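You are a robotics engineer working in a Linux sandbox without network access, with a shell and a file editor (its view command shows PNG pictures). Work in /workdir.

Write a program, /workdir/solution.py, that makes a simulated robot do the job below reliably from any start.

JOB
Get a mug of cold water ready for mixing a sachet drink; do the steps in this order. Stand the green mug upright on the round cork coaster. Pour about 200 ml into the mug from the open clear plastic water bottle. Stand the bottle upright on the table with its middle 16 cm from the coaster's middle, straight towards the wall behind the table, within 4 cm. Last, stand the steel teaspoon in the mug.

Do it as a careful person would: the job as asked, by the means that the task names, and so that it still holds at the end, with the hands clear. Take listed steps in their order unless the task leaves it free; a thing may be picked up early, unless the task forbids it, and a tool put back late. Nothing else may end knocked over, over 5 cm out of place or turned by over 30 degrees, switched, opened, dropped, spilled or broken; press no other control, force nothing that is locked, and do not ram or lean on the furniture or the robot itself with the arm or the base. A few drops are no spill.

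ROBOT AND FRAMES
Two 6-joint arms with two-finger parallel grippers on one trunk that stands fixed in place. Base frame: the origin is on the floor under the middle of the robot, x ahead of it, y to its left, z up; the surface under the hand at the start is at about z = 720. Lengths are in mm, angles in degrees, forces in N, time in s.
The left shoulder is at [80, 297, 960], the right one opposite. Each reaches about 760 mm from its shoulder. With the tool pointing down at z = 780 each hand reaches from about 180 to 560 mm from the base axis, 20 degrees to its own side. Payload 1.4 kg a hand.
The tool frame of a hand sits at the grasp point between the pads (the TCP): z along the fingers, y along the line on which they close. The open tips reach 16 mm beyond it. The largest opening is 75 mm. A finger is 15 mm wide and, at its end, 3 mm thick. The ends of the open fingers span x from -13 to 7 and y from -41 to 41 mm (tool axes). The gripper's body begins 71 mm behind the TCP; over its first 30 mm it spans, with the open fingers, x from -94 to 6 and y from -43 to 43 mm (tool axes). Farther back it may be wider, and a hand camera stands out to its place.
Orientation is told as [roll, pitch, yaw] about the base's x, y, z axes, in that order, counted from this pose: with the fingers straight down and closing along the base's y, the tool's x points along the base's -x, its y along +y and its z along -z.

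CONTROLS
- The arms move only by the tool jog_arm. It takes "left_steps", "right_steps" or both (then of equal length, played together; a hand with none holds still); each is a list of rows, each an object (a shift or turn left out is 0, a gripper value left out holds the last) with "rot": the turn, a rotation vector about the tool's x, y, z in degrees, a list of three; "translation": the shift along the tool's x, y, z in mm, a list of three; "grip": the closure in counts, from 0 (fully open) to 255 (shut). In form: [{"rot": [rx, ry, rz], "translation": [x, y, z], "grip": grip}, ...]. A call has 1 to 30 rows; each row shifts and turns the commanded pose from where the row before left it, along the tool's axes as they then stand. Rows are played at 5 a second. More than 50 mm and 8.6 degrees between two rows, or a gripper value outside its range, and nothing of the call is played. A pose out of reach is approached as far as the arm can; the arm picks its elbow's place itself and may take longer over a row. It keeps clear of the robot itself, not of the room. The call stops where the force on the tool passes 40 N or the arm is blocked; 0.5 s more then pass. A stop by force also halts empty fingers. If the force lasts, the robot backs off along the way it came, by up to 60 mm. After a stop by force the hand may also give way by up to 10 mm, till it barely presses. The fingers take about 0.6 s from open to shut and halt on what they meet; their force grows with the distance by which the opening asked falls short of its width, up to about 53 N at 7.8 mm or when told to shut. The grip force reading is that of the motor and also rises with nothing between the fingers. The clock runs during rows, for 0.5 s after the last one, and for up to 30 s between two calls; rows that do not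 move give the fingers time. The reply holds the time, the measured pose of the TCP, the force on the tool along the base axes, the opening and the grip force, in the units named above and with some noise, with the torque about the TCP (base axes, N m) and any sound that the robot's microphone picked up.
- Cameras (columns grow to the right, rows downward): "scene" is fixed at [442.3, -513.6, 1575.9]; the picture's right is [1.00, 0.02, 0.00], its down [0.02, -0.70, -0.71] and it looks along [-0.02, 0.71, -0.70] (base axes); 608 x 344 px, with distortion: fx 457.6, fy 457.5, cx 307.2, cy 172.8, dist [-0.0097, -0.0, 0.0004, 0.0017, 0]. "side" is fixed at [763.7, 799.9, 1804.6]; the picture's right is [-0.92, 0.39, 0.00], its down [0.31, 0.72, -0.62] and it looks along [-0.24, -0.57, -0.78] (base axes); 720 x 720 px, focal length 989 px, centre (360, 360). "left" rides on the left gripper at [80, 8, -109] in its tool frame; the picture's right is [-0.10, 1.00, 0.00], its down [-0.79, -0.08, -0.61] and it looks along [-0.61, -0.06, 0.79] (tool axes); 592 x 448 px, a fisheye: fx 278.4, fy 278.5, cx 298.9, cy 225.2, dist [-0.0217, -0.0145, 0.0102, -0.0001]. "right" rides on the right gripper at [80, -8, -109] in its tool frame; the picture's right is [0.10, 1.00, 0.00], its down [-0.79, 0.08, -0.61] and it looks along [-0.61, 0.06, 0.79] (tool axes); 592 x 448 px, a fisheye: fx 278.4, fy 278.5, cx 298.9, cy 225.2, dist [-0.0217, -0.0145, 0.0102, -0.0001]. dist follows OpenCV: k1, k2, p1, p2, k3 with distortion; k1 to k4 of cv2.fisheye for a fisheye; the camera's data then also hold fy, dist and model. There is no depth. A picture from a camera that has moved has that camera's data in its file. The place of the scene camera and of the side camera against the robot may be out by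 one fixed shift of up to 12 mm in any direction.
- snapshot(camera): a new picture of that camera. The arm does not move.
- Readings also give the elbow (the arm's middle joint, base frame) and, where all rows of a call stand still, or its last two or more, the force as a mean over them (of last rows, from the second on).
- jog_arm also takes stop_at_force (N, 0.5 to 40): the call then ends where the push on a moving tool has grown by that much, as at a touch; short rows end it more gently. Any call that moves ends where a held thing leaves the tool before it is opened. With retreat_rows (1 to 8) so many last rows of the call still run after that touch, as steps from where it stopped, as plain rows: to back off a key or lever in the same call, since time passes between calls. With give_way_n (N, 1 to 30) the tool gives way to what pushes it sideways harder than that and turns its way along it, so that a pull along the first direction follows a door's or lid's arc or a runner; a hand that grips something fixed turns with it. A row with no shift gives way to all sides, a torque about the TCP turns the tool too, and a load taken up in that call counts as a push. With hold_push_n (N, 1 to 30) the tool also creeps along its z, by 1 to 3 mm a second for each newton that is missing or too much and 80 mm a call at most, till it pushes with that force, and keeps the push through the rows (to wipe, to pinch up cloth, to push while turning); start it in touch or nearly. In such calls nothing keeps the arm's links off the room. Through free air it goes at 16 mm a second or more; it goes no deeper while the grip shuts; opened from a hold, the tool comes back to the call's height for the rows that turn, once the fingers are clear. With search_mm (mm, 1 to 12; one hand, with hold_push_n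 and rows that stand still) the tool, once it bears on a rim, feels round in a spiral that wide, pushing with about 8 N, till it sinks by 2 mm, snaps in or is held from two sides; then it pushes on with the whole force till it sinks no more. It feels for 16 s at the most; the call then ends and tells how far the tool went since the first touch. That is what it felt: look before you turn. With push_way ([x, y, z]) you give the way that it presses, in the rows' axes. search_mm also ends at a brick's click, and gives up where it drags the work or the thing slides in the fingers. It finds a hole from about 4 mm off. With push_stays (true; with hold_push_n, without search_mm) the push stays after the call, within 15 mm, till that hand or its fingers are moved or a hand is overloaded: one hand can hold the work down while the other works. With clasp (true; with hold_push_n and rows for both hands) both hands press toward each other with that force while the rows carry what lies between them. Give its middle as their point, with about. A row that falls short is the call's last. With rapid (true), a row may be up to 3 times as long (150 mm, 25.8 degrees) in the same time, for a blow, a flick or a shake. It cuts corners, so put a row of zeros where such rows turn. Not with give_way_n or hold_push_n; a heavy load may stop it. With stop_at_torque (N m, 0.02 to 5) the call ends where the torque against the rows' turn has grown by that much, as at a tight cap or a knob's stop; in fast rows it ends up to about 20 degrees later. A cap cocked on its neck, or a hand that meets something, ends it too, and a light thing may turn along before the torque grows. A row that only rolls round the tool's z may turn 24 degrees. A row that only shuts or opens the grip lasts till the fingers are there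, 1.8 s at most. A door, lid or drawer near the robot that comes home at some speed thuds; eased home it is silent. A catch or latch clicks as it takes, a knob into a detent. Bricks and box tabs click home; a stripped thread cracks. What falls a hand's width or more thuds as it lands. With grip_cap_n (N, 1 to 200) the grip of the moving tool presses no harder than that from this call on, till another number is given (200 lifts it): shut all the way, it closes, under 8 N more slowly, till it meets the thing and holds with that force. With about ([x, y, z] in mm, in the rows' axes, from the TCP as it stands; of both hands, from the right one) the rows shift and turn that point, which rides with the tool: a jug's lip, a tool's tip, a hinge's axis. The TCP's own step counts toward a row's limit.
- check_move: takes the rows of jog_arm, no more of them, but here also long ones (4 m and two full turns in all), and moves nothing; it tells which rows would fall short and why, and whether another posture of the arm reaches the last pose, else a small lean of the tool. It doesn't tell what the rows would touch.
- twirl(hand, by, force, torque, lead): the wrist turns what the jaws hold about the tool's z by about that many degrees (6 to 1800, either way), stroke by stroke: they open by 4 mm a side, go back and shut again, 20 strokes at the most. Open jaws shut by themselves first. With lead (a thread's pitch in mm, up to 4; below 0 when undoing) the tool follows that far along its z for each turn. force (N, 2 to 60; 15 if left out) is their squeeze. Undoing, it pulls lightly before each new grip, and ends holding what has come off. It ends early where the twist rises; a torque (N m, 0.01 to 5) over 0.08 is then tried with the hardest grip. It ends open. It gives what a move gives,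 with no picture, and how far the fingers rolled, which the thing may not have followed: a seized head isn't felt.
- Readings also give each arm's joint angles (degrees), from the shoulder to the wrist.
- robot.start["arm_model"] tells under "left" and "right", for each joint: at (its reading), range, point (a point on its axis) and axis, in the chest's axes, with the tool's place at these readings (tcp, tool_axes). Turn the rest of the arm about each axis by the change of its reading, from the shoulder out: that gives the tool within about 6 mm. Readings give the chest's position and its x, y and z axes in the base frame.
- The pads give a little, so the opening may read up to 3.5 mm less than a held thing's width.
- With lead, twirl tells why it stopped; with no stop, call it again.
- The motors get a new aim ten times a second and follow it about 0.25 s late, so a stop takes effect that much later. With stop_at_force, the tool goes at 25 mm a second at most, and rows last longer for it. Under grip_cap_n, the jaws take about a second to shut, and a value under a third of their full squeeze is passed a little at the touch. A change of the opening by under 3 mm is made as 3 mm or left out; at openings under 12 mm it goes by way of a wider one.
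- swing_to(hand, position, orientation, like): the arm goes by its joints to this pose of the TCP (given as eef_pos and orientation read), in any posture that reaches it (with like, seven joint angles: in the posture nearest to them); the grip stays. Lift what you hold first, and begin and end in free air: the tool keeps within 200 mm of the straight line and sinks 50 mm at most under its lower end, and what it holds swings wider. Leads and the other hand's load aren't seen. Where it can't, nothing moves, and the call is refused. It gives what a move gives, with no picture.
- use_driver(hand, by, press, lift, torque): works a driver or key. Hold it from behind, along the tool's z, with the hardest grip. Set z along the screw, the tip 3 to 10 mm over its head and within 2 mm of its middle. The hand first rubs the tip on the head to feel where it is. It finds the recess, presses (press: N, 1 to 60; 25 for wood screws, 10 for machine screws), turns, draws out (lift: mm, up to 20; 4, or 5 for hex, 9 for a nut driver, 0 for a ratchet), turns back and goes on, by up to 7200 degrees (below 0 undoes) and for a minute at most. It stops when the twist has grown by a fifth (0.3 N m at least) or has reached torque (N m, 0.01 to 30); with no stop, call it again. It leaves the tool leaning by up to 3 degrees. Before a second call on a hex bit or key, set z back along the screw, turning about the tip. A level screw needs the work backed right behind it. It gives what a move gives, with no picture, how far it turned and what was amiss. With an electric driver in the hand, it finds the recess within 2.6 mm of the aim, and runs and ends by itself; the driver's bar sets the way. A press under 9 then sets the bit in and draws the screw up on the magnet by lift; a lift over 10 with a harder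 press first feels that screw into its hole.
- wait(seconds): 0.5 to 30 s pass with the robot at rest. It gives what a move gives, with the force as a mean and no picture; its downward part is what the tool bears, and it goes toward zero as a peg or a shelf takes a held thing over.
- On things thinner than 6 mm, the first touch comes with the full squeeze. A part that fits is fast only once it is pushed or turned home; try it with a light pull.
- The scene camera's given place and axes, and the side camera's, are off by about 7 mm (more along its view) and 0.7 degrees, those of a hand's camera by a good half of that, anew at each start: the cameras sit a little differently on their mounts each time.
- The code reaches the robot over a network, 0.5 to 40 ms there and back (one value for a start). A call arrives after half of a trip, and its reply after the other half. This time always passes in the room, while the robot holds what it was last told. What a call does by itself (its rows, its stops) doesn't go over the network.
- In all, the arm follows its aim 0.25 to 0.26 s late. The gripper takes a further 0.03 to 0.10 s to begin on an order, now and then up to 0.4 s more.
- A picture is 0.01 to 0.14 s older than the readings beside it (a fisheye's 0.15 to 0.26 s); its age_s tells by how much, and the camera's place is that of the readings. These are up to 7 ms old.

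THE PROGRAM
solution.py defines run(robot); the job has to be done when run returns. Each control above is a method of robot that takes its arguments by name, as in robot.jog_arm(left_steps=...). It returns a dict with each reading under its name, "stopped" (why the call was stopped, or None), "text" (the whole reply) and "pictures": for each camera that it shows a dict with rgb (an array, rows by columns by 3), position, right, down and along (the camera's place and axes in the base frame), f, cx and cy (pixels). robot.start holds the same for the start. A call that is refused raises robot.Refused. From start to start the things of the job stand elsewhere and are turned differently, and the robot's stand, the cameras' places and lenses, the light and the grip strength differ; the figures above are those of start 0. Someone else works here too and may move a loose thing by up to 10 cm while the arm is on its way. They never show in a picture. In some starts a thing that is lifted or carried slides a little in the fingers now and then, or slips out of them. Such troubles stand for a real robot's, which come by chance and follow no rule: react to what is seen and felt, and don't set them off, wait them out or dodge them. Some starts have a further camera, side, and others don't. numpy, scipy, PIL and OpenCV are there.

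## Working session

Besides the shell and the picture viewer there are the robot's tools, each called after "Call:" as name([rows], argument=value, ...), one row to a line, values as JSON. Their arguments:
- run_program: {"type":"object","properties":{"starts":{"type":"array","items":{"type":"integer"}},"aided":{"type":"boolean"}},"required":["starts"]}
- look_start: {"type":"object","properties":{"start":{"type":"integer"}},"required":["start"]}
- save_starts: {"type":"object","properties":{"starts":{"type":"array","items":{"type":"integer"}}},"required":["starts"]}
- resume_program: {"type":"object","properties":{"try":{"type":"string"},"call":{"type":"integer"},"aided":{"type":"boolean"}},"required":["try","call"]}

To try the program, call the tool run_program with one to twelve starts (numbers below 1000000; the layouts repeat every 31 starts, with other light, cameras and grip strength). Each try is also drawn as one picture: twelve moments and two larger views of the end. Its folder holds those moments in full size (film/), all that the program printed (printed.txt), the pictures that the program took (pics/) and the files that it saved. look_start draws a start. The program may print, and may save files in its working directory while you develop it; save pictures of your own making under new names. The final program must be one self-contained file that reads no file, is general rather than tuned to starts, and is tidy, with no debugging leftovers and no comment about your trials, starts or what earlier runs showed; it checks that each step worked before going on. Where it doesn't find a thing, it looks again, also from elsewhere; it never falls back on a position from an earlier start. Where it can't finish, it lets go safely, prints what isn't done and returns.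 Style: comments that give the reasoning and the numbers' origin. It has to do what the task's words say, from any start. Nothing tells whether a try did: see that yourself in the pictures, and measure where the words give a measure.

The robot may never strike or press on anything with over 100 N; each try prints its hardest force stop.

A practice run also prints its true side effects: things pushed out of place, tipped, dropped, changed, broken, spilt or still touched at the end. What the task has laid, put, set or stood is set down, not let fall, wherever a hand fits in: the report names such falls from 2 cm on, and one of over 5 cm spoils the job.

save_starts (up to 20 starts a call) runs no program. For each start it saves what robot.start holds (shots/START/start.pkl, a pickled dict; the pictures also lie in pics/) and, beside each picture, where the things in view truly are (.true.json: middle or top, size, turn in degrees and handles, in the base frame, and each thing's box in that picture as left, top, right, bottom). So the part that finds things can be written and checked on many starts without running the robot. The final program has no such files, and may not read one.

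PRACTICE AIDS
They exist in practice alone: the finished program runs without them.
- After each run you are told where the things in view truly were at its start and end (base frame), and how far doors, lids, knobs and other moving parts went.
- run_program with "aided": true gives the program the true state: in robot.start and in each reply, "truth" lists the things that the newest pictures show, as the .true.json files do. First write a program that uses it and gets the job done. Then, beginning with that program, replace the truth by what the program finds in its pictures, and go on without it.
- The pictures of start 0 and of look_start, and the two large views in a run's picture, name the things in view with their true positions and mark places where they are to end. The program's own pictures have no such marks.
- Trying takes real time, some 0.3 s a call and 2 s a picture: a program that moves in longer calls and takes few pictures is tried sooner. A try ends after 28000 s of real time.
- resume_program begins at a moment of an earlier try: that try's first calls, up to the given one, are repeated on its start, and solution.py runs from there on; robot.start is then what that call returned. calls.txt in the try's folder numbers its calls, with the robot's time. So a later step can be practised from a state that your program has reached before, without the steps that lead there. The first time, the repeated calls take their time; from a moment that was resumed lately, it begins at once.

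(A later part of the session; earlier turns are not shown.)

View /workdir/dev/o.png

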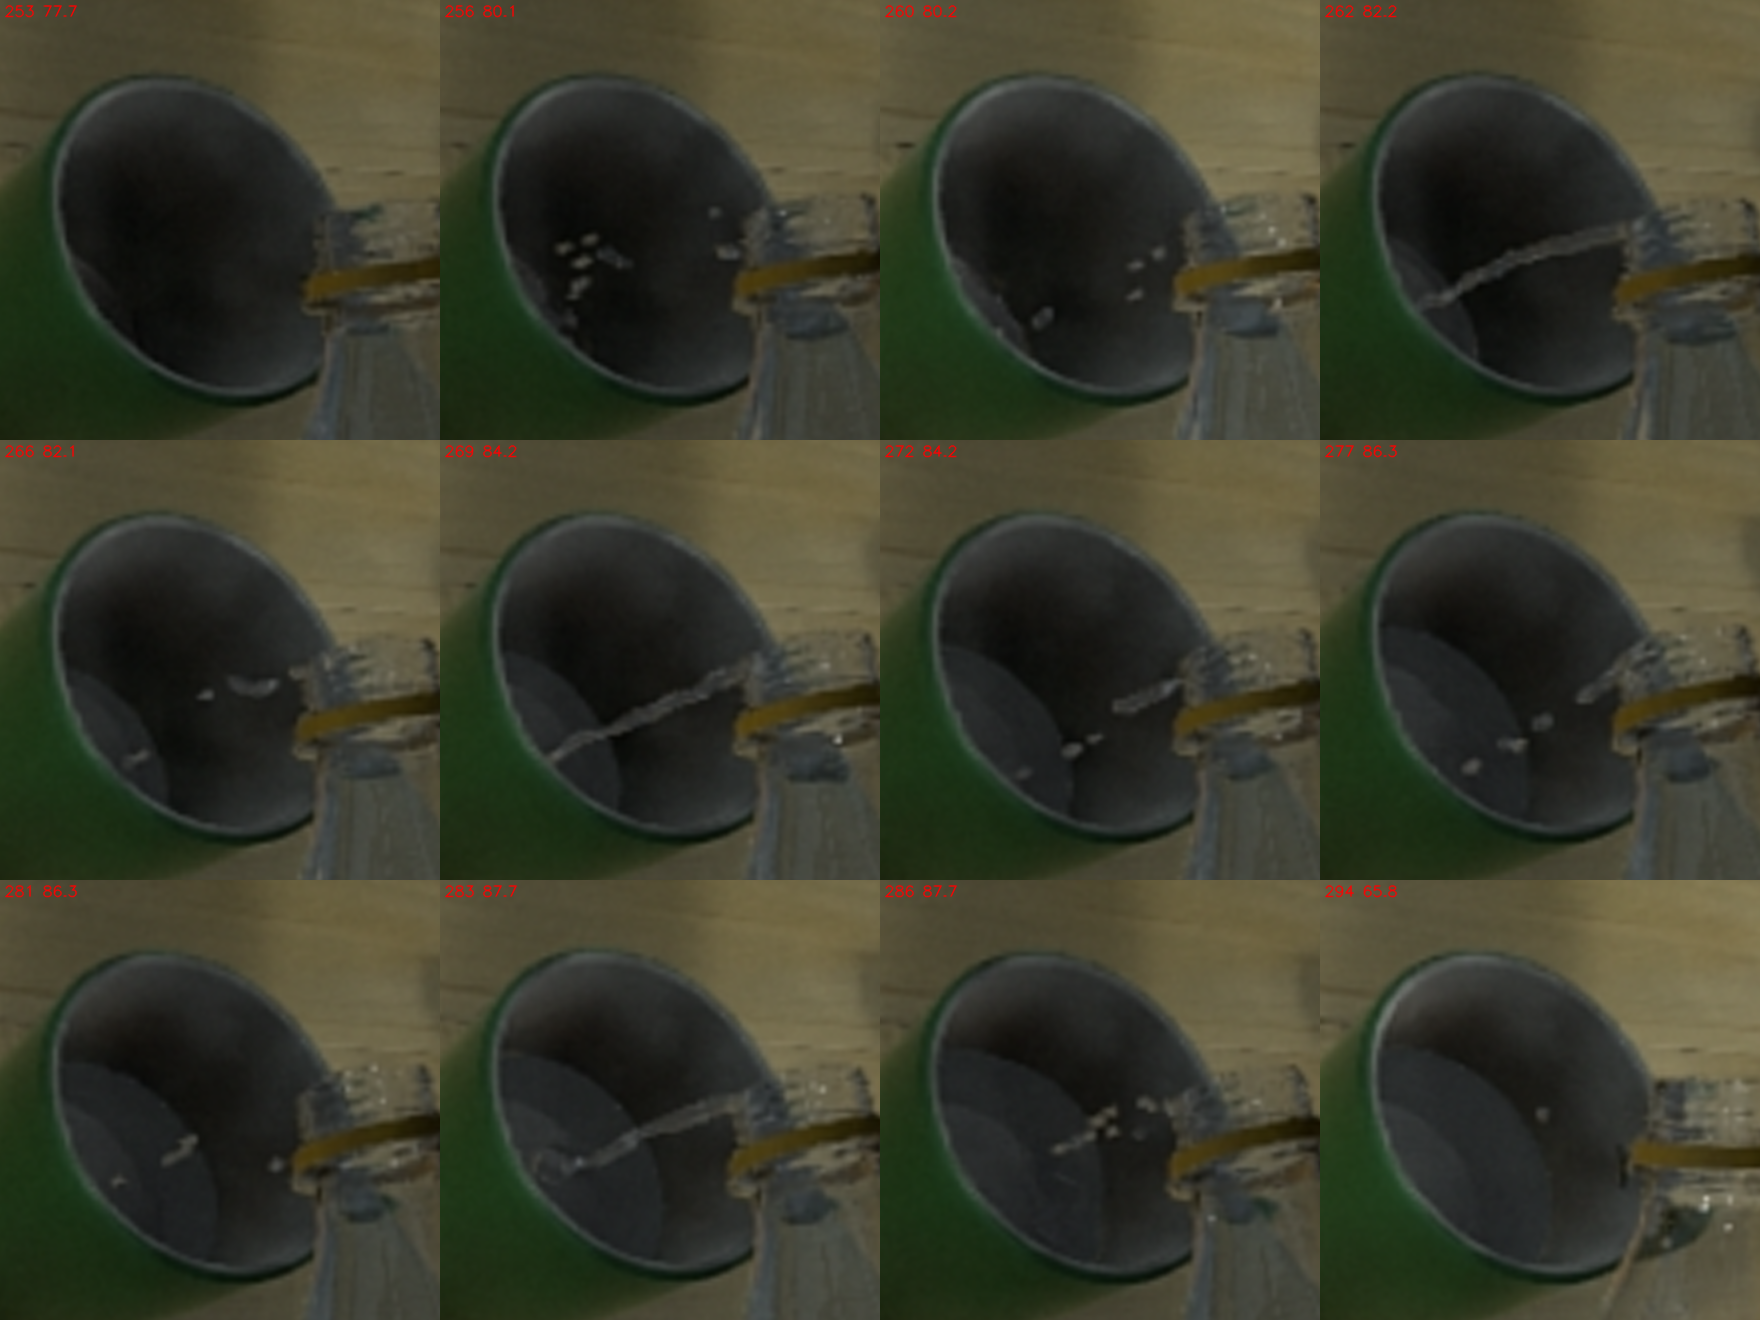

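```bash
cd /workdir/dev && wc -l parts/* && cat parts/00_head* parts/10_kin* parts/20_cam*
```

```text
   92 parts/00_head.py
   60 parts/10_kin.py
   67 parts/20_cam.py
  168 parts/30_arm.py
  142 parts/40_calib.py
  156 parts/50_see.py
   96 parts/60_plan.py
  255 parts/70_job.py
 1036 total
"""Get a mug of cold water ready for a sachet drink.

Lengths are in mm, angles in degrees, volumes in ml. A pose is a 4 x 4 matrix in the
base frame; most helpers also take whole arrays of poses.
"""
import functools
import itertools

import cv2
import numpy as np
from scipy import ndimage
from scipy.spatial.distance import cdist
from scipy.spatial.transform import Rotation

TABLE_Z = 720.0


class Trouble(Exception):
    """A step cannot be done, or did not work."""


# --------------------------------------------------------------------------- poses

def shift(x=0.0, y=0.0, z=0.0):
    xyz = np.stack(np.broadcast_arrays(x, y, z), -1)
    pose = np.tile(np.eye(4), xyz.shape[:-1] + (1, 1))
    pose[..., :3, 3] = xyz
    return pose


def turn(axis, degrees):
    angle = np.radians(degrees)
    i, j = {"x": (1, 2), "y": (2, 0), "z": (0, 1)}[axis]
    pose = np.tile(np.eye(4), np.shape(angle) + (1, 1))
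    pose[..., i, i] = pose[..., j, j] = np.cos(angle)
    pose[..., j, i] = np.sin(angle)
    pose[..., i, j] = -np.sin(angle)
    return pose


def make_pose(position, rotation):
    pose = shift(*position)
    pose[:3, :3] = rotation.as_matrix()
    return pose


def apply(pose, points):
    """The points (n x 3) as one pose, or each of many, carries them."""
    return np.asarray(points, float) @ np.swapaxes(pose[..., :3, :3], -1, -2) + pose[..., None, :3, 3]


def turn_vector(pose):
    return Rotation.from_matrix(pose[..., :3, :3]).as_rotvec(degrees=True)


def straight(start, end, count=None):
    """Poses on the straight way from start (left out) to end; without a count, 10 mm or 3 degrees apart."""
    way = end[:3, 3] - start[:3, 3]
    spin = turn_vector(inv(start) @ end)
    count = count or int(max(norm(way) / 10, norm(spin) / 3)) + 1
    share = np.arange(1, count + 1)[:, None] / count
    poses = shift(*(start[:3, 3] + share * way).T)
    poses[:, :3, :3] = start[:3, :3] @ Rotation.from_rotvec(share * spin, degrees=True).as_matrix()
    return poses


def norm(vectors):
    return np.linalg.norm(vectors, axis=-1)


def unit(vectors):
    return vectors / norm(vectors)[..., None]


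def bearing(vector):
    return np.degrees(np.arctan2(vector[..., 1], vector[..., 0]))


def heading(degrees):
    angle = np.radians(degrees)
    return np.stack([np.cos(angle), np.sin(angle), 0 * angle], -1)


def grid(*ranges):
    """Every combination of the ranges, as one flat array for each."""
    return [axis.ravel().astype(float) for axis in np.meshgrid(*ranges, indexing="ij")]


inv = np.linalg.inv
UP = np.array([0.0, 0.0, 1.0])
DOWN = turn("y", 180)  # the tool at roll, pitch and yaw 0


# ---------------------------------------------------------------------- kinematics
# The lengths and limits are those of robot.start["arm_model"]. The right arm mirrors
# the left, so `side` (+1 left, -1 right) is all that tells them apart.

JOINTS = [0, 1, 3, 4, 5, 6]  # the third of the seven readings is not a real joint
LIMITS = np.array([[-148, 173], [-88, 118], [2, 175], [-88, 88], [2, 178], [-118, 118]], float)
UPPER_ARM, FOREARM, WRIST_DROP = 264.0, (245.0, 60.0), 74.0
WRIST_TO_TCP = (44.0, 0.0, 166.3)
ELBOW_STRAIGHT = np.degrees(np.arctan2(FOREARM[1], FOREARM[0]))  # joint 3 at full stretch


def chain(side, q):
    """The frames of the six joints, then the tool's."""
    q = np.moveaxis(np.asarray(q, float), -1, 0)
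    links = [shift(60, 300 * side, 960) @ turn("z", -side * q[0]),
             shift(x=20) @ turn("y", q[1]),
             shift(z=UPPER_ARM) @ turn("y", q[2] - 90),
             shift(FOREARM[0], 0, FOREARM[1]) @ turn("y", q[3] - 90),
             shift(z=-WRIST_DROP) @ turn("x", side * (q[4] - 90)),
             turn("z", side * q[5]),
             DOWN @ shift(*WRIST_TO_TCP)]
    return list(itertools.accumulate(links, np.matmul))


def forward(side, q):
    return chain(side, q)[-1]


def inverse(side, pose):
    """The joint angles for a tool pose, elbow up; NaN where it is out of reach."""
    wrist = (pose @ inv(shift(*WRIST_TO_TCP)))[..., :3, 3] - [60, 300 * side, 960]
    swivel = bearing(wrist)
    rest = turn("z", -swivel) @ pose @ DOWN  # = turn y, then x, then z
    pitch = np.arctan2(rest[..., 0, 2], rest[..., 2, 2])
    yaw = -np.degrees(np.arcsin(rest[..., 1, 2].clip(-1, 1)))
    roll = np.degrees(np.arctan2(rest[..., 1, 0], rest[..., 1, 1]))
    out = norm(wrist[..., :2]) - 20 + WRIST_DROP * np.sin(pitch)
    up = wrist[..., 2] + WRIST_DROP * np.cos(pitch)
    a, b, c = UPPER_ARM, np.hypot(*FOREARM), np.hypot(out, up)
    with np.errstate(invalid="ignore"):
        elbow = 180 + ELBOW_STRAIGHT - np.degrees(np.arccos((a * a + b * b - c * c) / (2 * a * b)))
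        shoulder = np.degrees(np.arctan2(out, up) - np.arccos((a * a + c * c - b * b) / (2 * a * c)))
    return np.stack([-side * swivel, shoulder, elbow, np.degrees(pitch) + 180 - shoulder - elbow,
                     90 + side * yaw, side * roll], -1)


def torques(side, q, masses):
    """What the masses, each (kg, index of its frame, place in that frame), put on each joint (N m)."""
    frames = chain(side, q)
    axes = [-side * frames[0][..., :3, 2]] + [frame[..., :3, 1] for frame in frames[1:4]]
    axes += [side * frames[4][..., :3, 0], side * frames[5][..., :3, 2]]
    total = np.zeros(np.shape(q))
    for mass, link, place in masses:
        centre = apply(frames[link], [place])[..., 0, :]
        for j in range(min(link, 5) + 1):
            moment = np.cross(centre - frames[j][..., :3, 3], [0, 0, -9.81e-3 * mass])
            total[..., j] += (moment * axes[j]).sum(-1)
    return total


# ------------------------------------------------------------------------- cameras

class View:
    """A picture of a hand's fisheye camera, and the posture that it was taken in."""

    def __init__(self, arm, picture):
        self.arm = arm
        self.joints, self.width = arm.bent_joints(), arm.width
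        self.rgb = picture["rgb"]
        self.focal = np.array([picture["f"], picture["fy"]])
        self.centre = np.array([picture["cx"], picture["cy"]])
        self.dist = np.r_[np.asarray(picture["dist"])[::-1], 1.0]
        self.place()

    def place(self):
        """Sets the poses of the tool and the camera by the arm's calibration."""
        self.tool = self.arm.forward(self.joints + self.arm.offsets)
        self.pose = self.tool @ self.arm.mount
        self.eye = self.pose[:3, 3]

    def pixels(self, points):
        local = (np.asarray(points, float) - self.eye) @ self.pose[:3, :3]
        across = norm(local[..., :2]) + 1e-9
        angle = np.arctan2(across, local[..., 2])
        scale = angle * np.polyval(self.dist, angle ** 2) / across
        return local[..., :2] * scale[..., None] * self.focal + self.centre

    def own_rays(self, pixels):
        """The directions of the pixels in the camera's axes."""
        flat = (np.asarray(pixels, float) - self.centre) / self.focal
        angle = radius = norm(flat) + 1e-9
        for _ in range(5):
            angle = radius / np.polyval(self.dist, angle ** 2)
        return np.concatenate([flat * (np.sin(angle) / radius)[..., None], np.cos(angle)[..., None]], -1)

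    def on_level(self, pixels, z):
        """Where the pixels' rays come down to height z."""
        rays = self.own_rays(pixels) @ self.pose[:3, :3].T
        return self.eye + rays * ((z - self.eye[2]) / np.minimum(rays[..., 2:], -1e-3))

    def sample(self, image, points):
        """A float image's values where the points lie in the picture; NaN outside it."""
        pixels = self.pixels(points).astype(np.float32)
        values = cv2.remap(image, pixels.reshape(-1, *pixels.shape[-2:]), None, cv2.INTER_LINEAR,
                           borderValue=[np.nan] * 4)
        return values.reshape(pixels.shape[:-1] + image.shape[2:])

    def tints(self):
        """log(R/G) and log(B/G) of each pixel; NaN where the hand is in the way."""
        logs = np.log(cv2.GaussianBlur(self.rgb.astype(np.float32), (0, 0), 0.6) + 4)
        return np.where(self.clear_field()[..., None], logs[..., [0, 2]] - logs[..., [1]], np.nan).copy()

    def clear_field(self):
        """The pixels that are inside the lens's circle and not taken up by the hand."""
        hand = np.zeros(self.rgb.shape[:2], np.uint8)
        fingers = finger_points(self.width)
        palm = np.column_stack(grid([-94, 7], np.linspace(-64, 64, 5), [-57, -120]))
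        for part in (fingers[fingers[:, 1] > 0], fingers[fingers[:, 1] < 0], palm):
            cv2.fillConvexPoly(hand, cv2.convexHull(self.pixels(apply(self.tool, part)).astype(np.int32)), 1)
        rows, columns = np.indices(hand.shape)
        lens = np.hypot(columns - self.centre[0], rows - self.centre[1]) < 285
        return lens & ~ndimage.binary_dilation(hand, iterations=4)

    def tints_at(self, points):
        return self.sample(self.tints, points) - self.arm.wood
```

```bash
cd /workdir/dev && cat parts/30_arm* parts/40_calib*
```

```text
# ---------------------------------------------------------------------------- arms
# Three things part a commanded posture from the true one:
#   friction and load keep the motors short of their aim (seen in the readings);
#   links and gears bend under weight and have play (the same at every start);
#   each joint's zero is off by some degrees (found anew by `calibrate`).
# The constants were fitted to camera poses recovered from pictures in many postures.

LINK_MASSES = [(1.5, 1, (0, 0, 132)), (1.0, 2, (122, 0, 30)), (0.45, 3, (0, 0, -37)),
               (0.35, 4, (0, 0, -20)), (0.6, 5, (0, 0, -80))]
BENDING = np.array([0.0, 0.05, 0.05, 0.38, 1.1, 0.0])          # degrees per N m of the arm's weight
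LOAD_BENDING = np.array([0.0, 0.05, 0.05, 0.4, 0.6, 0.6])      # degrees per N m of a load
PLAY = np.array([0.10, 0.03, 0.03, 0.03, 0.03, 0.04])          # degrees, against the last motion
FRICTION = np.array([0.14, 0.55, 0.45, 0.30, 0.25, 0.26])      # degrees that a motor trails by
SOFTNESS = np.array([0.72, 0.72, 0.72, 5.7, 5.7, 5.7])         # degrees that a motor yields per N m
OPENING = 75.0


class Arm:
    """One arm, steered in true poses."""

    def __init__(self, robot, name):
        self.robot, self.name = robot, name
        self.side = 1 if name == "left" else -1
        self.reply = robot.start
        self.offsets = np.zeros(6)
        self.base = np.eye(4)      # how the arm truly sits on the trunk
        self.motion = np.zeros(6)  # the way each joint last went, -1 to 1
        self.trim = np.zeros(6)    # what the aim still needed beyond the model
        self.held = None           # the thing in the fingers
        self.in_hand = np.eye(4)   # its pose in the tool's frame
        self.borne = 0.0           # the share of its weight that the arm bears
        self.aim = self.read_pose()
        picture = robot.start["pictures"][name]
        axes = Rotation.from_matrix(np.column_stack([picture[key] for key in ("right", "down", "along")]))
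        self.mount = inv(self.aim) @ make_pose(picture["position"], axes)

    def read(self, key):
        return np.asarray(self.reply[f"{self.name}_{key}"], float)

    def read_pose(self):
        angles = Rotation.from_euler("xyz", self.read("orientation"), degrees=True)
        return make_pose(self.read("eef_pos"), angles) @ DOWN

    @property
    def load(self):
        if self.held is None:
            return []
        return [(self.borne * self.held.mass, 6, apply(self.in_hand, [self.held.middle])[0])]

    def held_balls(self):
        return () if self.held is None else self.held.balls_at(self.in_hand)

    def bending(self, q):
        return (BENDING * torques(self.side, q, LINK_MASSES)
                + LOAD_BENDING * torques(self.side, q, self.load))

    def bent_joints(self):
        q = self.read("joint angles")[JOINTS]
        return q + self.bending(q) - PLAY * self.motion

    def forward(self, q):
        return self.base @ forward(self.side, q)

    def inverse(self, pose):
        return inverse(self.side, inv(self.base) @ pose)

    @property
    def joints(self):
        return self.bent_joints() + self.offsets

    @property
    def pose(self):
        return self.forward(self.joints)

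    @property
    def width(self):
        return float(self.read("grip_width"))

    def call(self, rows, **options):
        self.reply = self.robot.jog_arm(**{f"{self.name}_steps": rows}, **options)
        return self.reply["stopped"]

    def follow(self, path, speed=150.0, **options):
        """Goes through closely spaced postures at about `speed` mm/s; tells why it stopped, if it did."""
        path = np.vstack([self.joints, path])
        poses = self.forward(path)
        # A degree counts as 5 mm, which keeps turning as far inside a row's limit as shifting.
        steps = np.maximum(norm(np.diff(poses[:, :3, 3], axis=0)),
                           5 * norm(turn_vector(inv(poses[:-1]) @ poses[1:])))
        along = np.r_[0, np.cumsum(steps + 1e-6)]
        count = int(along[-1] / (speed / 5) * 1.25) + 1
        marks = np.linspace(0, 1, count + 1)
        marks -= 0.25 * np.sin(2 * np.pi * marks) / (2 * np.pi)  # eases in and out
        postures = np.column_stack([np.interp(marks * along[-1], along, q) for q in path.T])
        for first in range(1, count + 1, 30):
            rows = [self.row_to(postures[i], postures[i] - postures[i - 1])
                    for i in range(first, min(first + 30, count + 1))]
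            stopped = self.call(rows, **options)
            if stopped:
                self.aim, self.trim = self.read_pose(), np.zeros(6)
                return stopped
        return None

    def row_to(self, q, change):
        """The row that brings the true joints to q, with all that is known of the arm allowed for."""
        self.motion = (self.motion + change / 0.15).clip(-1, 1)
        aim = forward(self.side, q - self.offsets - self.bending(q) + self.trim
                      + (FRICTION + PLAY) * self.motion - SOFTNESS * torques(self.side, q, self.load))
        step = inv(self.aim) @ aim
        self.aim = aim
        return {"translation": step[:3, 3].tolist(), "rot": turn_vector(step).tolist()}

    def settle(self, q, within=1.5):
        """Nudges the aim until the readings put the tool within so many mm of posture q."""
        goal = self.forward(q)
        for _ in range(5):
            miss = inv(goal) @ self.pose
            if max(norm(miss[:3, 3]), 3 * norm(turn_vector(miss))) < within:
                return
            error = q - self.joints
            self.trim = (self.trim + (0.7 * error).clip(-2, 2)).clip(-5, 5)
            self.call([self.row_to(q, 0 * error)])

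    def bear(self, share, q):
        """Takes over or hands back the held thing's weight, with the aim kept on posture q."""
        rows = []
        for self.borne in np.linspace(self.borne, share, 4)[1:]:
            self.trim = 0.5 * self.trim
            rows.append(self.row_to(q, 0 * q))
        self.call(rows)

    def weigh(self):
        """The held mass (kg) by how far the motors yield, in the mean of a rise and a fall, so friction cancels."""
        q, yields = self.joints, 0
        slope = SOFTNESS * torques(self.side, q, self.load) / self.held.mass
        for goal in (q - 3 * np.sign(slope), q):
            self.move(self.swing(goal), 60)
            yields += (self.read("joint angles")[JOINTS] - inverse(self.side, self.aim)) / 2
        print("weigh", yields, slope, yields / slope)
        weights = slope / FRICTION ** 2
        return yields @ weights / (slope @ weights)

    def move(self, path, speed=150.0, within=None):
        """Follows a path through free air."""
        stopped = self.follow(path, speed)
        if stopped:
            raise Trouble(f"the {self.name} arm was stopped: {stopped}")
        if within:
            self.settle(path[-1], within)

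    def line(self, *poses):
        """The postures of straight ways from here through the poses."""
        corners = [self.pose, *poses]
        return self.inverse(np.concatenate([straight(a, b) for a, b in zip(corners, corners[1:])]))

    def swing(self, q):
        """The postures from here to q with all joints turning evenly."""
        return np.linspace(self.joints, q, int(abs(q - self.joints).max() / 2) + 2)[1:]

    def grip(self, width, force=200):
        self.call([{"grip": int(round(255 * (1 - width / OPENING)))}], grip_cap_n=force)

    def look(self):
        # A fisheye's picture is up to 0.26 s old, so the arm first comes to rest.
        self.reply = self.robot.wait(seconds=0.5)
        return View(self, self.robot.snapshot(camera=self.name)["pictures"][self.name])


# --------------------------------------------------------------------- calibration
# The survey postures turn every joint widely (which is what tells the joints' zeros
# apart), show the whole work area many times over, and keep the fingers 8 cm above a
# standing bottle. PARK is out of the other arm's way.

PARK = np.array([-30, -20, 100, 70, 90, 0], float)
SURVEY = np.array([[-36, 0, 93, 69, 72, -44], [-29, 10, 61, 77, 74, -59], [-33, 30, 60, 73, 47, -75],
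                   [-7, 34, 21, 79, 54, -72], [48, 13, 103, 8, 113, -52], [10, -10, 130, 7, 63, -106],
                   [75, 3, 65, 79, 122, -50], [49, 17, 76, 78, 119, 77], [24, -26, 137, 20, 123, 107],
                   [-23, -2, 98, 74, 65, 6], PARK], float)
AT_WORK = np.array([20, 40, 75, 65, 90, 0], float)  # the hand pointing down, just over the table
FINGERTIPS = np.array([[5.5, -39.3, 16.0], [5.5, 39.3, 16.0]])  # their corners nearest the camera


def find_hand(views):
    """What all of an arm's pictures share: the mask of the clear field, and the fingertips' pixels."""
    # The dark hand stays put while the bright room moves behind it.
    bright = np.percentile([view.rgb.max(2) for view in views], 65, axis=0).astype(np.float32)
    tips, limits = [], []
    for u, v in views[0].pixels(apply(views[0].tool, FINGERTIPS)).astype(int):
        window = cv2.resize(bright[v - 35:v + 45, u - 35:u + 35], None, fx=4, fy=4, interpolation=cv2.INTER_CUBIC)
        limits.append((np.percentile(window, 3) + np.median(window)) / 2)
        parts, _ = ndimage.label(window < limits[-1])
        rows, columns = np.nonzero(parts == np.bincount(parts[-1], minlength=2)[1:].argmax() + 1)
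        tips.append([u - 35.4 + columns[rows < rows.min() + 6].mean() / 4, v - 35.5 + rows.min() / 4])
    dark = ndimage.binary_opening(bright < 1.1 * max(limits), iterations=1)
    parts, _ = ndimage.label(dark)
    hand = ndimage.binary_fill_holes(parts == np.bincount(parts[-40:, 250:350].ravel(), minlength=2)[1:].argmax() + 1)
    rows, columns = np.indices(bright.shape)
    lens = np.hypot(columns - views[0].centre[0], rows - views[0].centre[1]) < 285
    return lens & ~ndimage.binary_dilation(hand, iterations=4), np.array(tips)


def match_views(views):
    """Spots seen in two views: both views' indices and both rays, in the cameras' axes."""
    sift = cv2.SIFT_create(contrastThreshold=0.008, enable_precise_upscale=True)  # wood grain is faint
    spots = []
    for view in views:
        keys, looks = sift.detectAndCompute(cv2.cvtColor(view.rgb, cv2.COLOR_RGB2GRAY),
                                            view.arm.field.astype(np.uint8))
        spots.append((view.own_rays([key.pt for key in keys]), np.sqrt(looks / looks.sum(1, keepdims=True))))
    found = []
    for i, j in itertools.combinations(range(len(views)), 2):
        distance = np.sqrt((2 - 2 * spots[i][1] @ spots[j][1].T).clip(0))
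        partner = distance.argmin(1)
        best, second = np.partition(distance, 1, axis=1)[:, :2].T
        sure = (distance.argmin(0)[partner] == np.arange(len(partner))) & (best < 0.75 * second)
        a, b = spots[i][0][sure], spots[j][0][partner[sure]]
        if len(a) < 12:
            continue
        _, agree = cv2.findEssentialMat(a[:, :2] / a[:, 2:], b[:, :2] / b[:, 2:], np.eye(3),
                                        cv2.USAC_ACCURATE, 0.999, 0.004)
        if agree is not None and agree.sum() >= 12:
            keep = np.flatnonzero(agree)[:120]  # no one pair shall outvote the others
            found.append((np.full(len(keep), i), np.full(len(keep), j), a[keep], b[keep]))
    if len(found) < len(views):
        raise Trouble("the survey pictures have too little in common to calibrate the arms")
    return [np.concatenate(column) for column in zip(*found)]


def calibrate(arms, views):
    """Finds the joints' zeros, the arms' seats and the cameras' mounts that make all views agree.

    The two rays of a matched spot must meet, most of them on the table top, and the
    fingertips must appear where they are.
    """
    groups = [[i for i, view in enumerate(views) if view.arm is arm] for arm in arms]
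    tip_rays = []
    for arm, group in zip(arms, groups):
        arm.field, tips = find_hand([views[i] for i in group])
        tip_rays.append(views[group[0]].own_rays(tips))
    first, second, first_rays, second_rays = match_views(views)
    joints = np.array([view.joints for view in views])
    given_mounts = [arm.mount for arm in arms]
    count = len(first)

    def parts(k, x):
        """An arm's 17 unknowns as its joints' zeros, its camera's mount and its seat."""
        shoulder = shift(60, 300 * arms[k].side, 960)
        return (x[:6], shift(*x[6:9]) @ given_mounts[k] @ make_pose((0, 0, 0), Rotation.from_rotvec(x[9:12], degrees=True)),
                shift(*x[12:15]) @ shoulder @ turn("x", x[15]) @ turn("y", x[16]) @ inv(shoulder))

    def errors(x):
        """How far the rays miss each other, the table top and the fingertips (pixels); the hands' drift (mm)."""
        poses, tips, drifts = np.zeros((len(views), 4, 4)), [], []
        for k, (arm, own) in enumerate(zip(arms, x.reshape(2, -1))):
            offsets, mount, base = parts(k, own)
            poses[groups[k]] = base @ forward(arm.side, joints[groups[k]] + offsets) @ mount
            tips.append((unit(apply(inv(mount), FINGERTIPS)) - tip_rays[k])[:, :2].ravel())
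            drifts.append((base @ forward(arm.side, AT_WORK + offsets) - forward(arm.side, AT_WORK))[:3, 3])
        a = np.einsum("nij,nj->ni", poses[first, :3, :3], first_rays)
        b = np.einsum("nij,nj->ni", poses[second, :3, :3], second_rays)
        span = poses[first, :3, 3] - poses[second, :3, 3]
        apart = (np.cross(a, b) * span).sum(1) / np.hypot(norm(np.cross(a, span)), norm(np.cross(b, span)))
        a_down, b_down = np.maximum(-a[:, 2], 0.05), np.maximum(-b[:, 2], 0.05)
        a_far, b_far = (poses[first, 2, 3] - TABLE_Z) / a_down, (poses[second, 2, 3] - TABLE_Z) / b_down
        gap = (span + a * a_far[:, None] - b * b_far[:, None])[:, :2]
        off_table = (gap * unit(span[:, :2])).sum(1) / np.hypot(a_far / a_down, b_far / b_down)
        return np.concatenate([views[0].focal[0] * np.concatenate([apart, off_table, *tips]), *drifts])

    # How far each unknown may be expected to be out. The pictures cannot tell where the
    # whole scene lies; that comes from the hands being within about 7 mm of their readings.
    spread = np.tile([0.5, 0.5, 0.8, 4, 3, 3, 5, 5, 5, 0.3, 0.3, 0.3, 30, 30, 30, 0.5, 0.5], 2)
    x = np.zeros(len(spread))
    # The tolerance shrinks, so that false matches and spots off the table drop out.
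    for step, tolerance in enumerate([40, 20, 10, 5, 3, 2, 3, 2, 1.5, 1, 1, 0.7, 0.7, 0.7]):
        error = errors(x)
        slopes = np.column_stack([(errors(x + 1e-4 * d) - error) / 1e-4 for d in np.eye(len(x))])
        weights = 0.2 / (1 + (error / tolerance) ** 2) ** 2
        weights[count:2 * count] *= step >= 6
        weights[-14:-6] = 6 / (1 + (error[-14:-6] / max(tolerance, 4)) ** 2)
        weights[-6:] = 7 ** -2.0
        x -= np.linalg.solve((slopes.T * weights) @ slopes + np.diag(spread ** -2.0),
                             slopes.T @ (weights * error) + x / spread ** 2)
    left_over = np.median(abs(errors(x)[:count]))
    print(f"calibrated on {count} matches, {left_over:.2f} px left over")
    if left_over > 1.0:
        raise Trouble("the survey pictures do not agree with the arms' model")
    for k, (arm, own) in enumerate(zip(arms, x.reshape(2, -1))):
        arm.offsets, arm.mount, arm.base = parts(k, own)
    for view in views:
        view.place()


def survey(arms):
    """Lifts both arms clear, photographs the table from all survey postures, and calibrates."""
    for arm in arms:
        # Straight up first, in case the hand starts low; tipping it keeps joint 4 in range.
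        pose = arm.pose
        if pose[2, 3] < 1000:
            raised = shift(*pose[:2, 3], 1030) @ turn("y", -15) @ DOWN
            arm.move(arm.line(raised))
        arm.move(arm.swing(PARK))
    views = []
    for arm in arms:
        for posture in SURVEY:
            arm.move(arm.swing(posture))
            views.append(arm.look())
    calibrate(arms, views)
    return views
```

```bash
cd /workdir/dev && cat parts/50_see* parts/60_plan*
```

```text
# -------------------------------------------------------------------------- things
# Colours are taken as log(R/G) and log(B/G), less those of the table's wood, which
# cancels shadows, brightness and a camera's cast. A stain maps the two to a value
# between 0 and 1; it is (factor of the first, factor of the second, constant).

GREEN = (-3.3, 0.0, -0.5)
CORK = (5.0, 0.0, 0.0)
GREY = (0.0, 4.0, -0.2)
YELLOW = (0.5, -1.0, 0.5)
BLUE = (-1.0, 1.0, -0.5)


def hoop(radius, z, half_span=180, count=16):
    """Points on a level circle, evenly to both sides of +x."""
    return radius * heading(np.linspace(-half_span, half_span, 2 * count + 1)[1::2]) + z * UP


def edge(stain, points, outward):
    """Marks for where a stain ends. A mark is (stain, point, the way into the stain, two ways out of it)."""
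    return np.stack(np.broadcast_arrays(stain, points, -outward, outward, outward), 1)


def stripe(stain, points, across):
    """Marks for a thin line of a stain."""
    return np.stack(np.broadcast_arrays(stain, points, 0, 2 * across, -2 * across), 1)


def flanks(stain, radius, heights):
    """Marks for both sides of a cylinder seen from +x; a near eye's rays graze it at about 80 degrees."""
    angles, z = grid([-80, 80], heights)
    return edge(stain, radius * heading(angles) + np.outer(z, UP), heading(angles))


class Thing:
    """One of the job's things. Its frame has z up and its origin where it stands.

    facing: marks that look the same from all sides, given for an eye towards +x
    fixed: marks that turn with the thing
    solids: upright cylinders (x, radius, height) that cover it where it stands
    clear: the clarity from which it counts as seen
    bleed: the pixels by which a bright background eats into its stain
    balls, corners: balls (x, y, z, radius) and points that cover it in a hand
    """

    def __init__(self, name, mass, solids, balls, corners, facing, fixed=(), clear=0.3, bleed=0.0):
        self.name, self.mass, self.clear, self.bleed = name, mass, clear, bleed
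        self.solids = np.array(solids, float)
        self.facing = np.concatenate(facing)
        self.fixed = np.concatenate(fixed) if fixed else None
        self.balls = np.vstack([balls, np.pad(np.concatenate(corners), ((0, 0), (0, 1)))])
        self.middle = [0, 0, 0.4 * self.solids[0, 2]]
        self.pose = None

    @property
    def place(self):
        return self.pose[:3, 3]

    def balls_at(self, pose):
        return np.column_stack([apply(pose, self.balls[:, :3]), self.balls[:, 3]])

    def contrasts(self, view, poses, gap, turned=True):
        """For each pose, each mark's contrast over `gap` mm to both sides; NaN where it is not in sight."""
        eye = np.einsum("nji,nj->ni", poses[:, :3, :3], view.eye - poses[:, :3, 3])
        groups = [(self.facing, poses @ turn("z", bearing(eye)))]
        if turned and self.fixed is not None:
            groups.append((self.fixed, poses))
        found = []
        for marks, frames in groups:
            stain, point, *ways = marks.transpose(1, 0, 2)
            point = point + ways[0] * self.bleed * norm(eye).mean() / view.focal[0]
            tints = np.array([view.tints_at(apply(frames, point + gap * way)) for way in ways])
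            stained = (tints[..., 0] * stain[:, 0] + tints[..., 1] * stain[:, 1] + stain[:, 2]).clip(0, 1)
            found.append(stained[0] - stained[1:].max(0))
        return np.concatenate(found, 1)

    def ranked(self, views, poses, gap, turned=True):
        """The poses, those that suit the views best first."""
        scores = sum(np.nansum(self.contrasts(view, poses, gap, turned), 1) for view in views)
        return poses[np.argsort(-scores, kind="stable")]

    def clarity(self, views, pose):
        """The mean contrast of the marks; a view counts as showing at least half of them."""
        found = np.array([self.contrasts(view, pose[None], 4.0) for view in views])
        return np.nansum(found) / max(np.isfinite(found).sum(), found[0].size / 2)

    def polish(self, views, pose, nudges):
        """Climbs to the best pose near this one; nudges(step) gives the changes that are allowed."""
        for step in (4.0, 2.0, 1.0, 0.5):
            for _ in range(8):
                last, pose = pose, self.ranked(views, pose @ nudges(step), max(step, 2.5))[0]
                if np.array_equal(last, pose):
                    break
        return pose

    def search(self, views, xs, ys, level):
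        """The best upright pose over this grid, and its clarity."""
        def nudges(step):
            x, y, yaw = grid([0, -step, step], [0, -step, step], [0] if self.fixed is None else [0, -step, step])
            return shift(x, y) @ turn("z", yaw)

        poses = self.ranked(views, shift(*grid(xs, ys, [level])), 6.0, turned=False)[:60]
        if self.fixed is not None:
            poses = self.ranked(views, (poses[:, None] @ turn("z", np.arange(0, 360, 4))).reshape(-1, 4, 4), 4.0)
        pose = self.polish(views, poses[0], nudges)
        return pose, self.clarity(views, pose)


# The sizes below were measured on pictures of the things.

MUG_RADIUS, MUG_HEIGHT, MUG_BORE, MUG_FLOOR = 39.0, 95.0, 35.0, 6.0
COASTER_HEIGHT = 6.0
BOTTLE_HEIGHT = 213.0


def make_mug():
    ear = np.array([[50, 0, 79], [62, 0, 75], [70, 0, 63], [71, 0, 50], [67, 0, 36], [59, 0, 23], [50, 0, 16]], float)
    return Thing("mug", 0.34, [(0, 39, 95), (58, 19, 85)],
                 [(0, 0, 48, 39), (58, 0, 35, 19), (58, 0, 65, 19)], [hoop(39, 0, count=10), hoop(39, 95, count=10)],
                 facing=[flanks(GREEN, 39.3, np.arange(12, 90, 10)),
                         edge(GREEN, hoop(38, 95.3, 70, 10), unit(hoop(-0.7, 1, 70, 10))),
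                         edge(GREEN, hoop(38, 1.5, 60, 6), unit(hoop(1, -1, 60, 6)))],
                 fixed=[stripe(GREEN, ear, 1.6 * unit(ear - [42, 0, 50])), stripe(GREEN, ear, 1.6 * heading(90))],
                 bleed=1.5)


def make_coaster():
    return Thing("coaster", 0.01, [(0, 50, 6)], [(0, 0, 3, 3)], [hoop(50, 0)],
                 facing=[edge(CORK, hoop(50, 4, count=24), hoop(1, 0, count=24))])


def make_bottle():
    # The label (65 to 113 mm) has a blue line along both edges; the neck has a yellow ring.
    return Thing("bottle", 0.4, [(0, 32, 145), (0, 24, 175), (0, 16, 213)],
                 [(0, 0, z, 32) for z in (32, 55, 80, 105, 128)] + [(0, 0, 155, 24), (0, 0, 178, 16), (0, 0, 199, 16)],
                 [hoop(31, 0, count=10), hoop(13, 213, count=6)],
                 facing=[flanks(GREY, 31, np.arange(68, 112, 8)),
                         stripe(BLUE, hoop(32, 112.5, 55, 10), UP), edge(BLUE, hoop(32, 65, 55, 8), -UP),
                         stripe(YELLOW, hoop(15, 201, 80, 12), UP)], clear=0.2)


def make_spoon():
    # The origin is under the bowl's middle. The handle falls from the neck to the table.
    bowl = hoop(1, 0)
    handle = np.column_stack([np.linspace(-32, -112, 17), np.zeros(17), np.linspace(12, -1, 17).clip(1.5)])
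    return Thing("spoon", 0.02, [(0, 22, 14), (-45, 22, 13), (-92, 25, 6)],
                 [(0, 0, 10, 10), (-40, 0, 10, 4)], [hoop(1, 10, count=8) * [23, 15, 1], [(-117, 0, 1)]],
                 facing=[edge(GREY, hoop(17, 9, count=8), hoop(1, 0, count=8))],
                 fixed=[edge(GREY, bowl * [22, 14, 0] + 10 * UP, bowl), stripe(GREY, handle, 1.3 * heading(90)),
                        edge(GREY, np.tile([-117, 0, 1.5], (2, 1)), heading(180))])


def learn_wood(arm, views):
    """Takes the table's tints as this arm's camera sees them."""
    table = np.column_stack(grid(np.arange(330, 700, 10), np.arange(-350, 350, 10), [TABLE_Z]))
    arm.wood = np.nanmedian([view.sample(view.tints, table) for view in views if view.arm is arm], axis=(0, 1))

# ------------------------------------------------------------------------ planning
# The arm is covered with balls (x, y, z, radius) and the room with upright cylinders
# (x, y, radius, top). The hand's sizes were measured on pictures of it.

FINGER = [(16, -8, 3), (0, -22, 6), (-25, -42, 14), (-40, -62, 21), (-52, -94, 26)]  # z, back edge, thickness
HAND_BODY = [(x, y, -72, 15) for x in (-79, -44, -9) for y in (-45, 0, 45)] + [
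    (-44, 0, -110, 32), (-44, 0, -150, 32), (-44, 0, -190, 36), (10, 0, -119, 10), (35, 0, -119, 10),
    (60, 0, -119, 10), (88, 0, -116, 23)]  # palm, motor, camera stalk, camera
LINK_BALLS = {2: [(0, 0, 0, 50), (80, 0, 50, 45), (160, 0, 60, 42), (245, 0, 60, 45)],
              4: [(0, 0, 0, 42), (70, 0, 0, 46)]}  # by the joint's index
SHELF = (-9810, 0, 10000, 895)  # the slab under the shoulders ends at x = 190
SAFE = 25.0                     # more room than this is worth nothing


def finger_points(width):
    return np.array([(x, side * (max(width, 1) / 2 + y), z) for z, back, thickness in FINGER
                     for x in np.linspace(back, 7, 2 + (7 - back) // 35) for y in (0, thickness) for side in (-1, 1)])


def cover(arm, q, width, held=()):
    """The centres and radii of the balls that cover an arm in postures q, and of those that it holds."""
    frames = chain(arm.side, q)
    tool_balls = np.vstack([np.pad(finger_points(width), ((0, 0), (0, 1))), HAND_BODY, np.reshape(held, (-1, 4))])
    groups = [(frames[i], np.array(balls, float)) for i, balls in LINK_BALLS.items()] + [(frames[-1], tool_balls)]
    return (np.concatenate([apply(arm.base @ frame, balls[:, :3]) for frame, balls in groups], -2),
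            np.concatenate([balls[:, 3] for _, balls in groups]))


def solids_of(thing, pose=None):
    pose = thing.pose if pose is None else pose
    x, radius, height = thing.solids.T
    return np.column_stack([apply(pose, np.outer(x, [1, 0, 0]))[:, :2], radius, pose[2, 3] + height])


def slack(arm, q):
    """How many degrees the postures are from a joint's limit or a stretched elbow; below 0 if out of reach."""
    readings = q - arm.offsets
    to_limit = np.minimum(readings - LIMITS[:, 0], LIMITS[:, 1] - readings).min(-1)
    return np.nan_to_num(np.minimum(to_limit - 3, q[..., 2] - ELBOW_STRAIGHT - 12), nan=-99)


def room(arm, q, solids, width, held=(), table=True):
    """The least distance of the arm and what it holds from the table, the solids and the other arm."""
    result = np.full(q.shape[:-1], -99.0)
    usable = slack(arm, q) > 0
    centres, radii = cover(arm, q[usable], width, held)
    gaps = centres[..., 2] - TABLE_Z if table else np.full(centres.shape[:-1], 1e3)
    for x, y, radius, top in [*solids, SHELF]:
        beside, above = np.hypot(centres[..., 0] - x, centres[..., 1] - y) - radius, centres[..., 2] - top
        outside = np.hypot(beside.clip(0), above.clip(0))
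        gaps = np.minimum(gaps, np.where(outside > 0, outside, np.maximum(beside, above)))
    others, other_radii = cover(arm.other, arm.other.joints, arm.other.width, arm.other.held_balls())
    between = (cdist(centres.reshape(-1, 3), others) - other_radii).min(1).reshape(gaps.shape)
    gaps = np.minimum(gaps, between - 15) - radii  # the arms' errors add up, hence 15 mm more
    result[usable] = gaps.min(-1)
    return result


def merit(arm, poses, solids, width, held=(), table=True):
    """Rates ways of doing a thing, each a row of poses, by their worst; below 0 is no way."""
    q = arm.inverse(poses)
    space, free = room(arm, q, solids, width, held, table).min(-1), slack(arm, q).min(-1)
    twist = norm(q[..., 4:] - [90, 0]).max(-1)  # a straight wrist is the best calibrated
    return np.where(space > 5, 10 + np.minimum(space, SAFE) + 0.7 * np.minimum(free, 15) - 0.04 * twist, -1e3)


def route(arm, goal, solids, start=None, upright=False):
    """Postures that lead clear of everything to the goal pose, or None.

    The plain way turns all joints evenly, or keeps what is held upright. It is lifted
    and bent aside as little as will do; a load is kept low, in case it should slip.
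    """
    start = arm.pose if start is None else start
    if upright:
        plain = straight(start, goal, count=24)
    else:
        plain = arm.forward(np.linspace(arm.inverse(start), arm.inverse(goal), 25)[1:])
    plain = np.concatenate([[start] * 8, plain, [goal] * 8])
    rise = np.r_[np.arange(8) / 7, np.ones(24), np.arange(8)[::-1] / 8]
    bow = np.r_[np.zeros(8), np.sin(np.linspace(0, np.pi, 25)[1:]).clip(0) ** 0.8, np.zeros(8)]
    x, y, z = grid([0, -60, -130, -200, 60], [0, -70, 70, -150, 150], [0, 25, 70, 130, 220])
    costs = 0.05 * np.hypot(x, y) + (0.3 if upright else 0.05) * z
    best_cost, best = np.inf, None
    for batch in np.array_split(np.argsort(costs), 12):
        if costs[batch[0]] > best_cost:
            break
        q = arm.inverse(shift(np.outer(x[batch], bow), np.outer(y[batch], bow), np.outer(z[batch], rise)) @ plain)
        space = room(arm, q, solids, arm.width, arm.held_balls())
        # Neither end need have more room than it has; in between, a tight spot counts heavily.
        ends = np.minimum(space[:, 0], space[:, -1])
        sound = (space.min(1) > np.minimum(ends - 1, 10)) & (ends > -99) & (abs(np.diff(q, axis=1)).max((1, 2)) < 25)
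        total = np.where(sound, costs[batch] + 0.3 * ((1.5 * SAFE - space).clip(0) ** 2).mean(1), np.inf)
        if total.min() < best_cost:
            best_cost, best = total.min(), q[total.argmin()]
    return best
```

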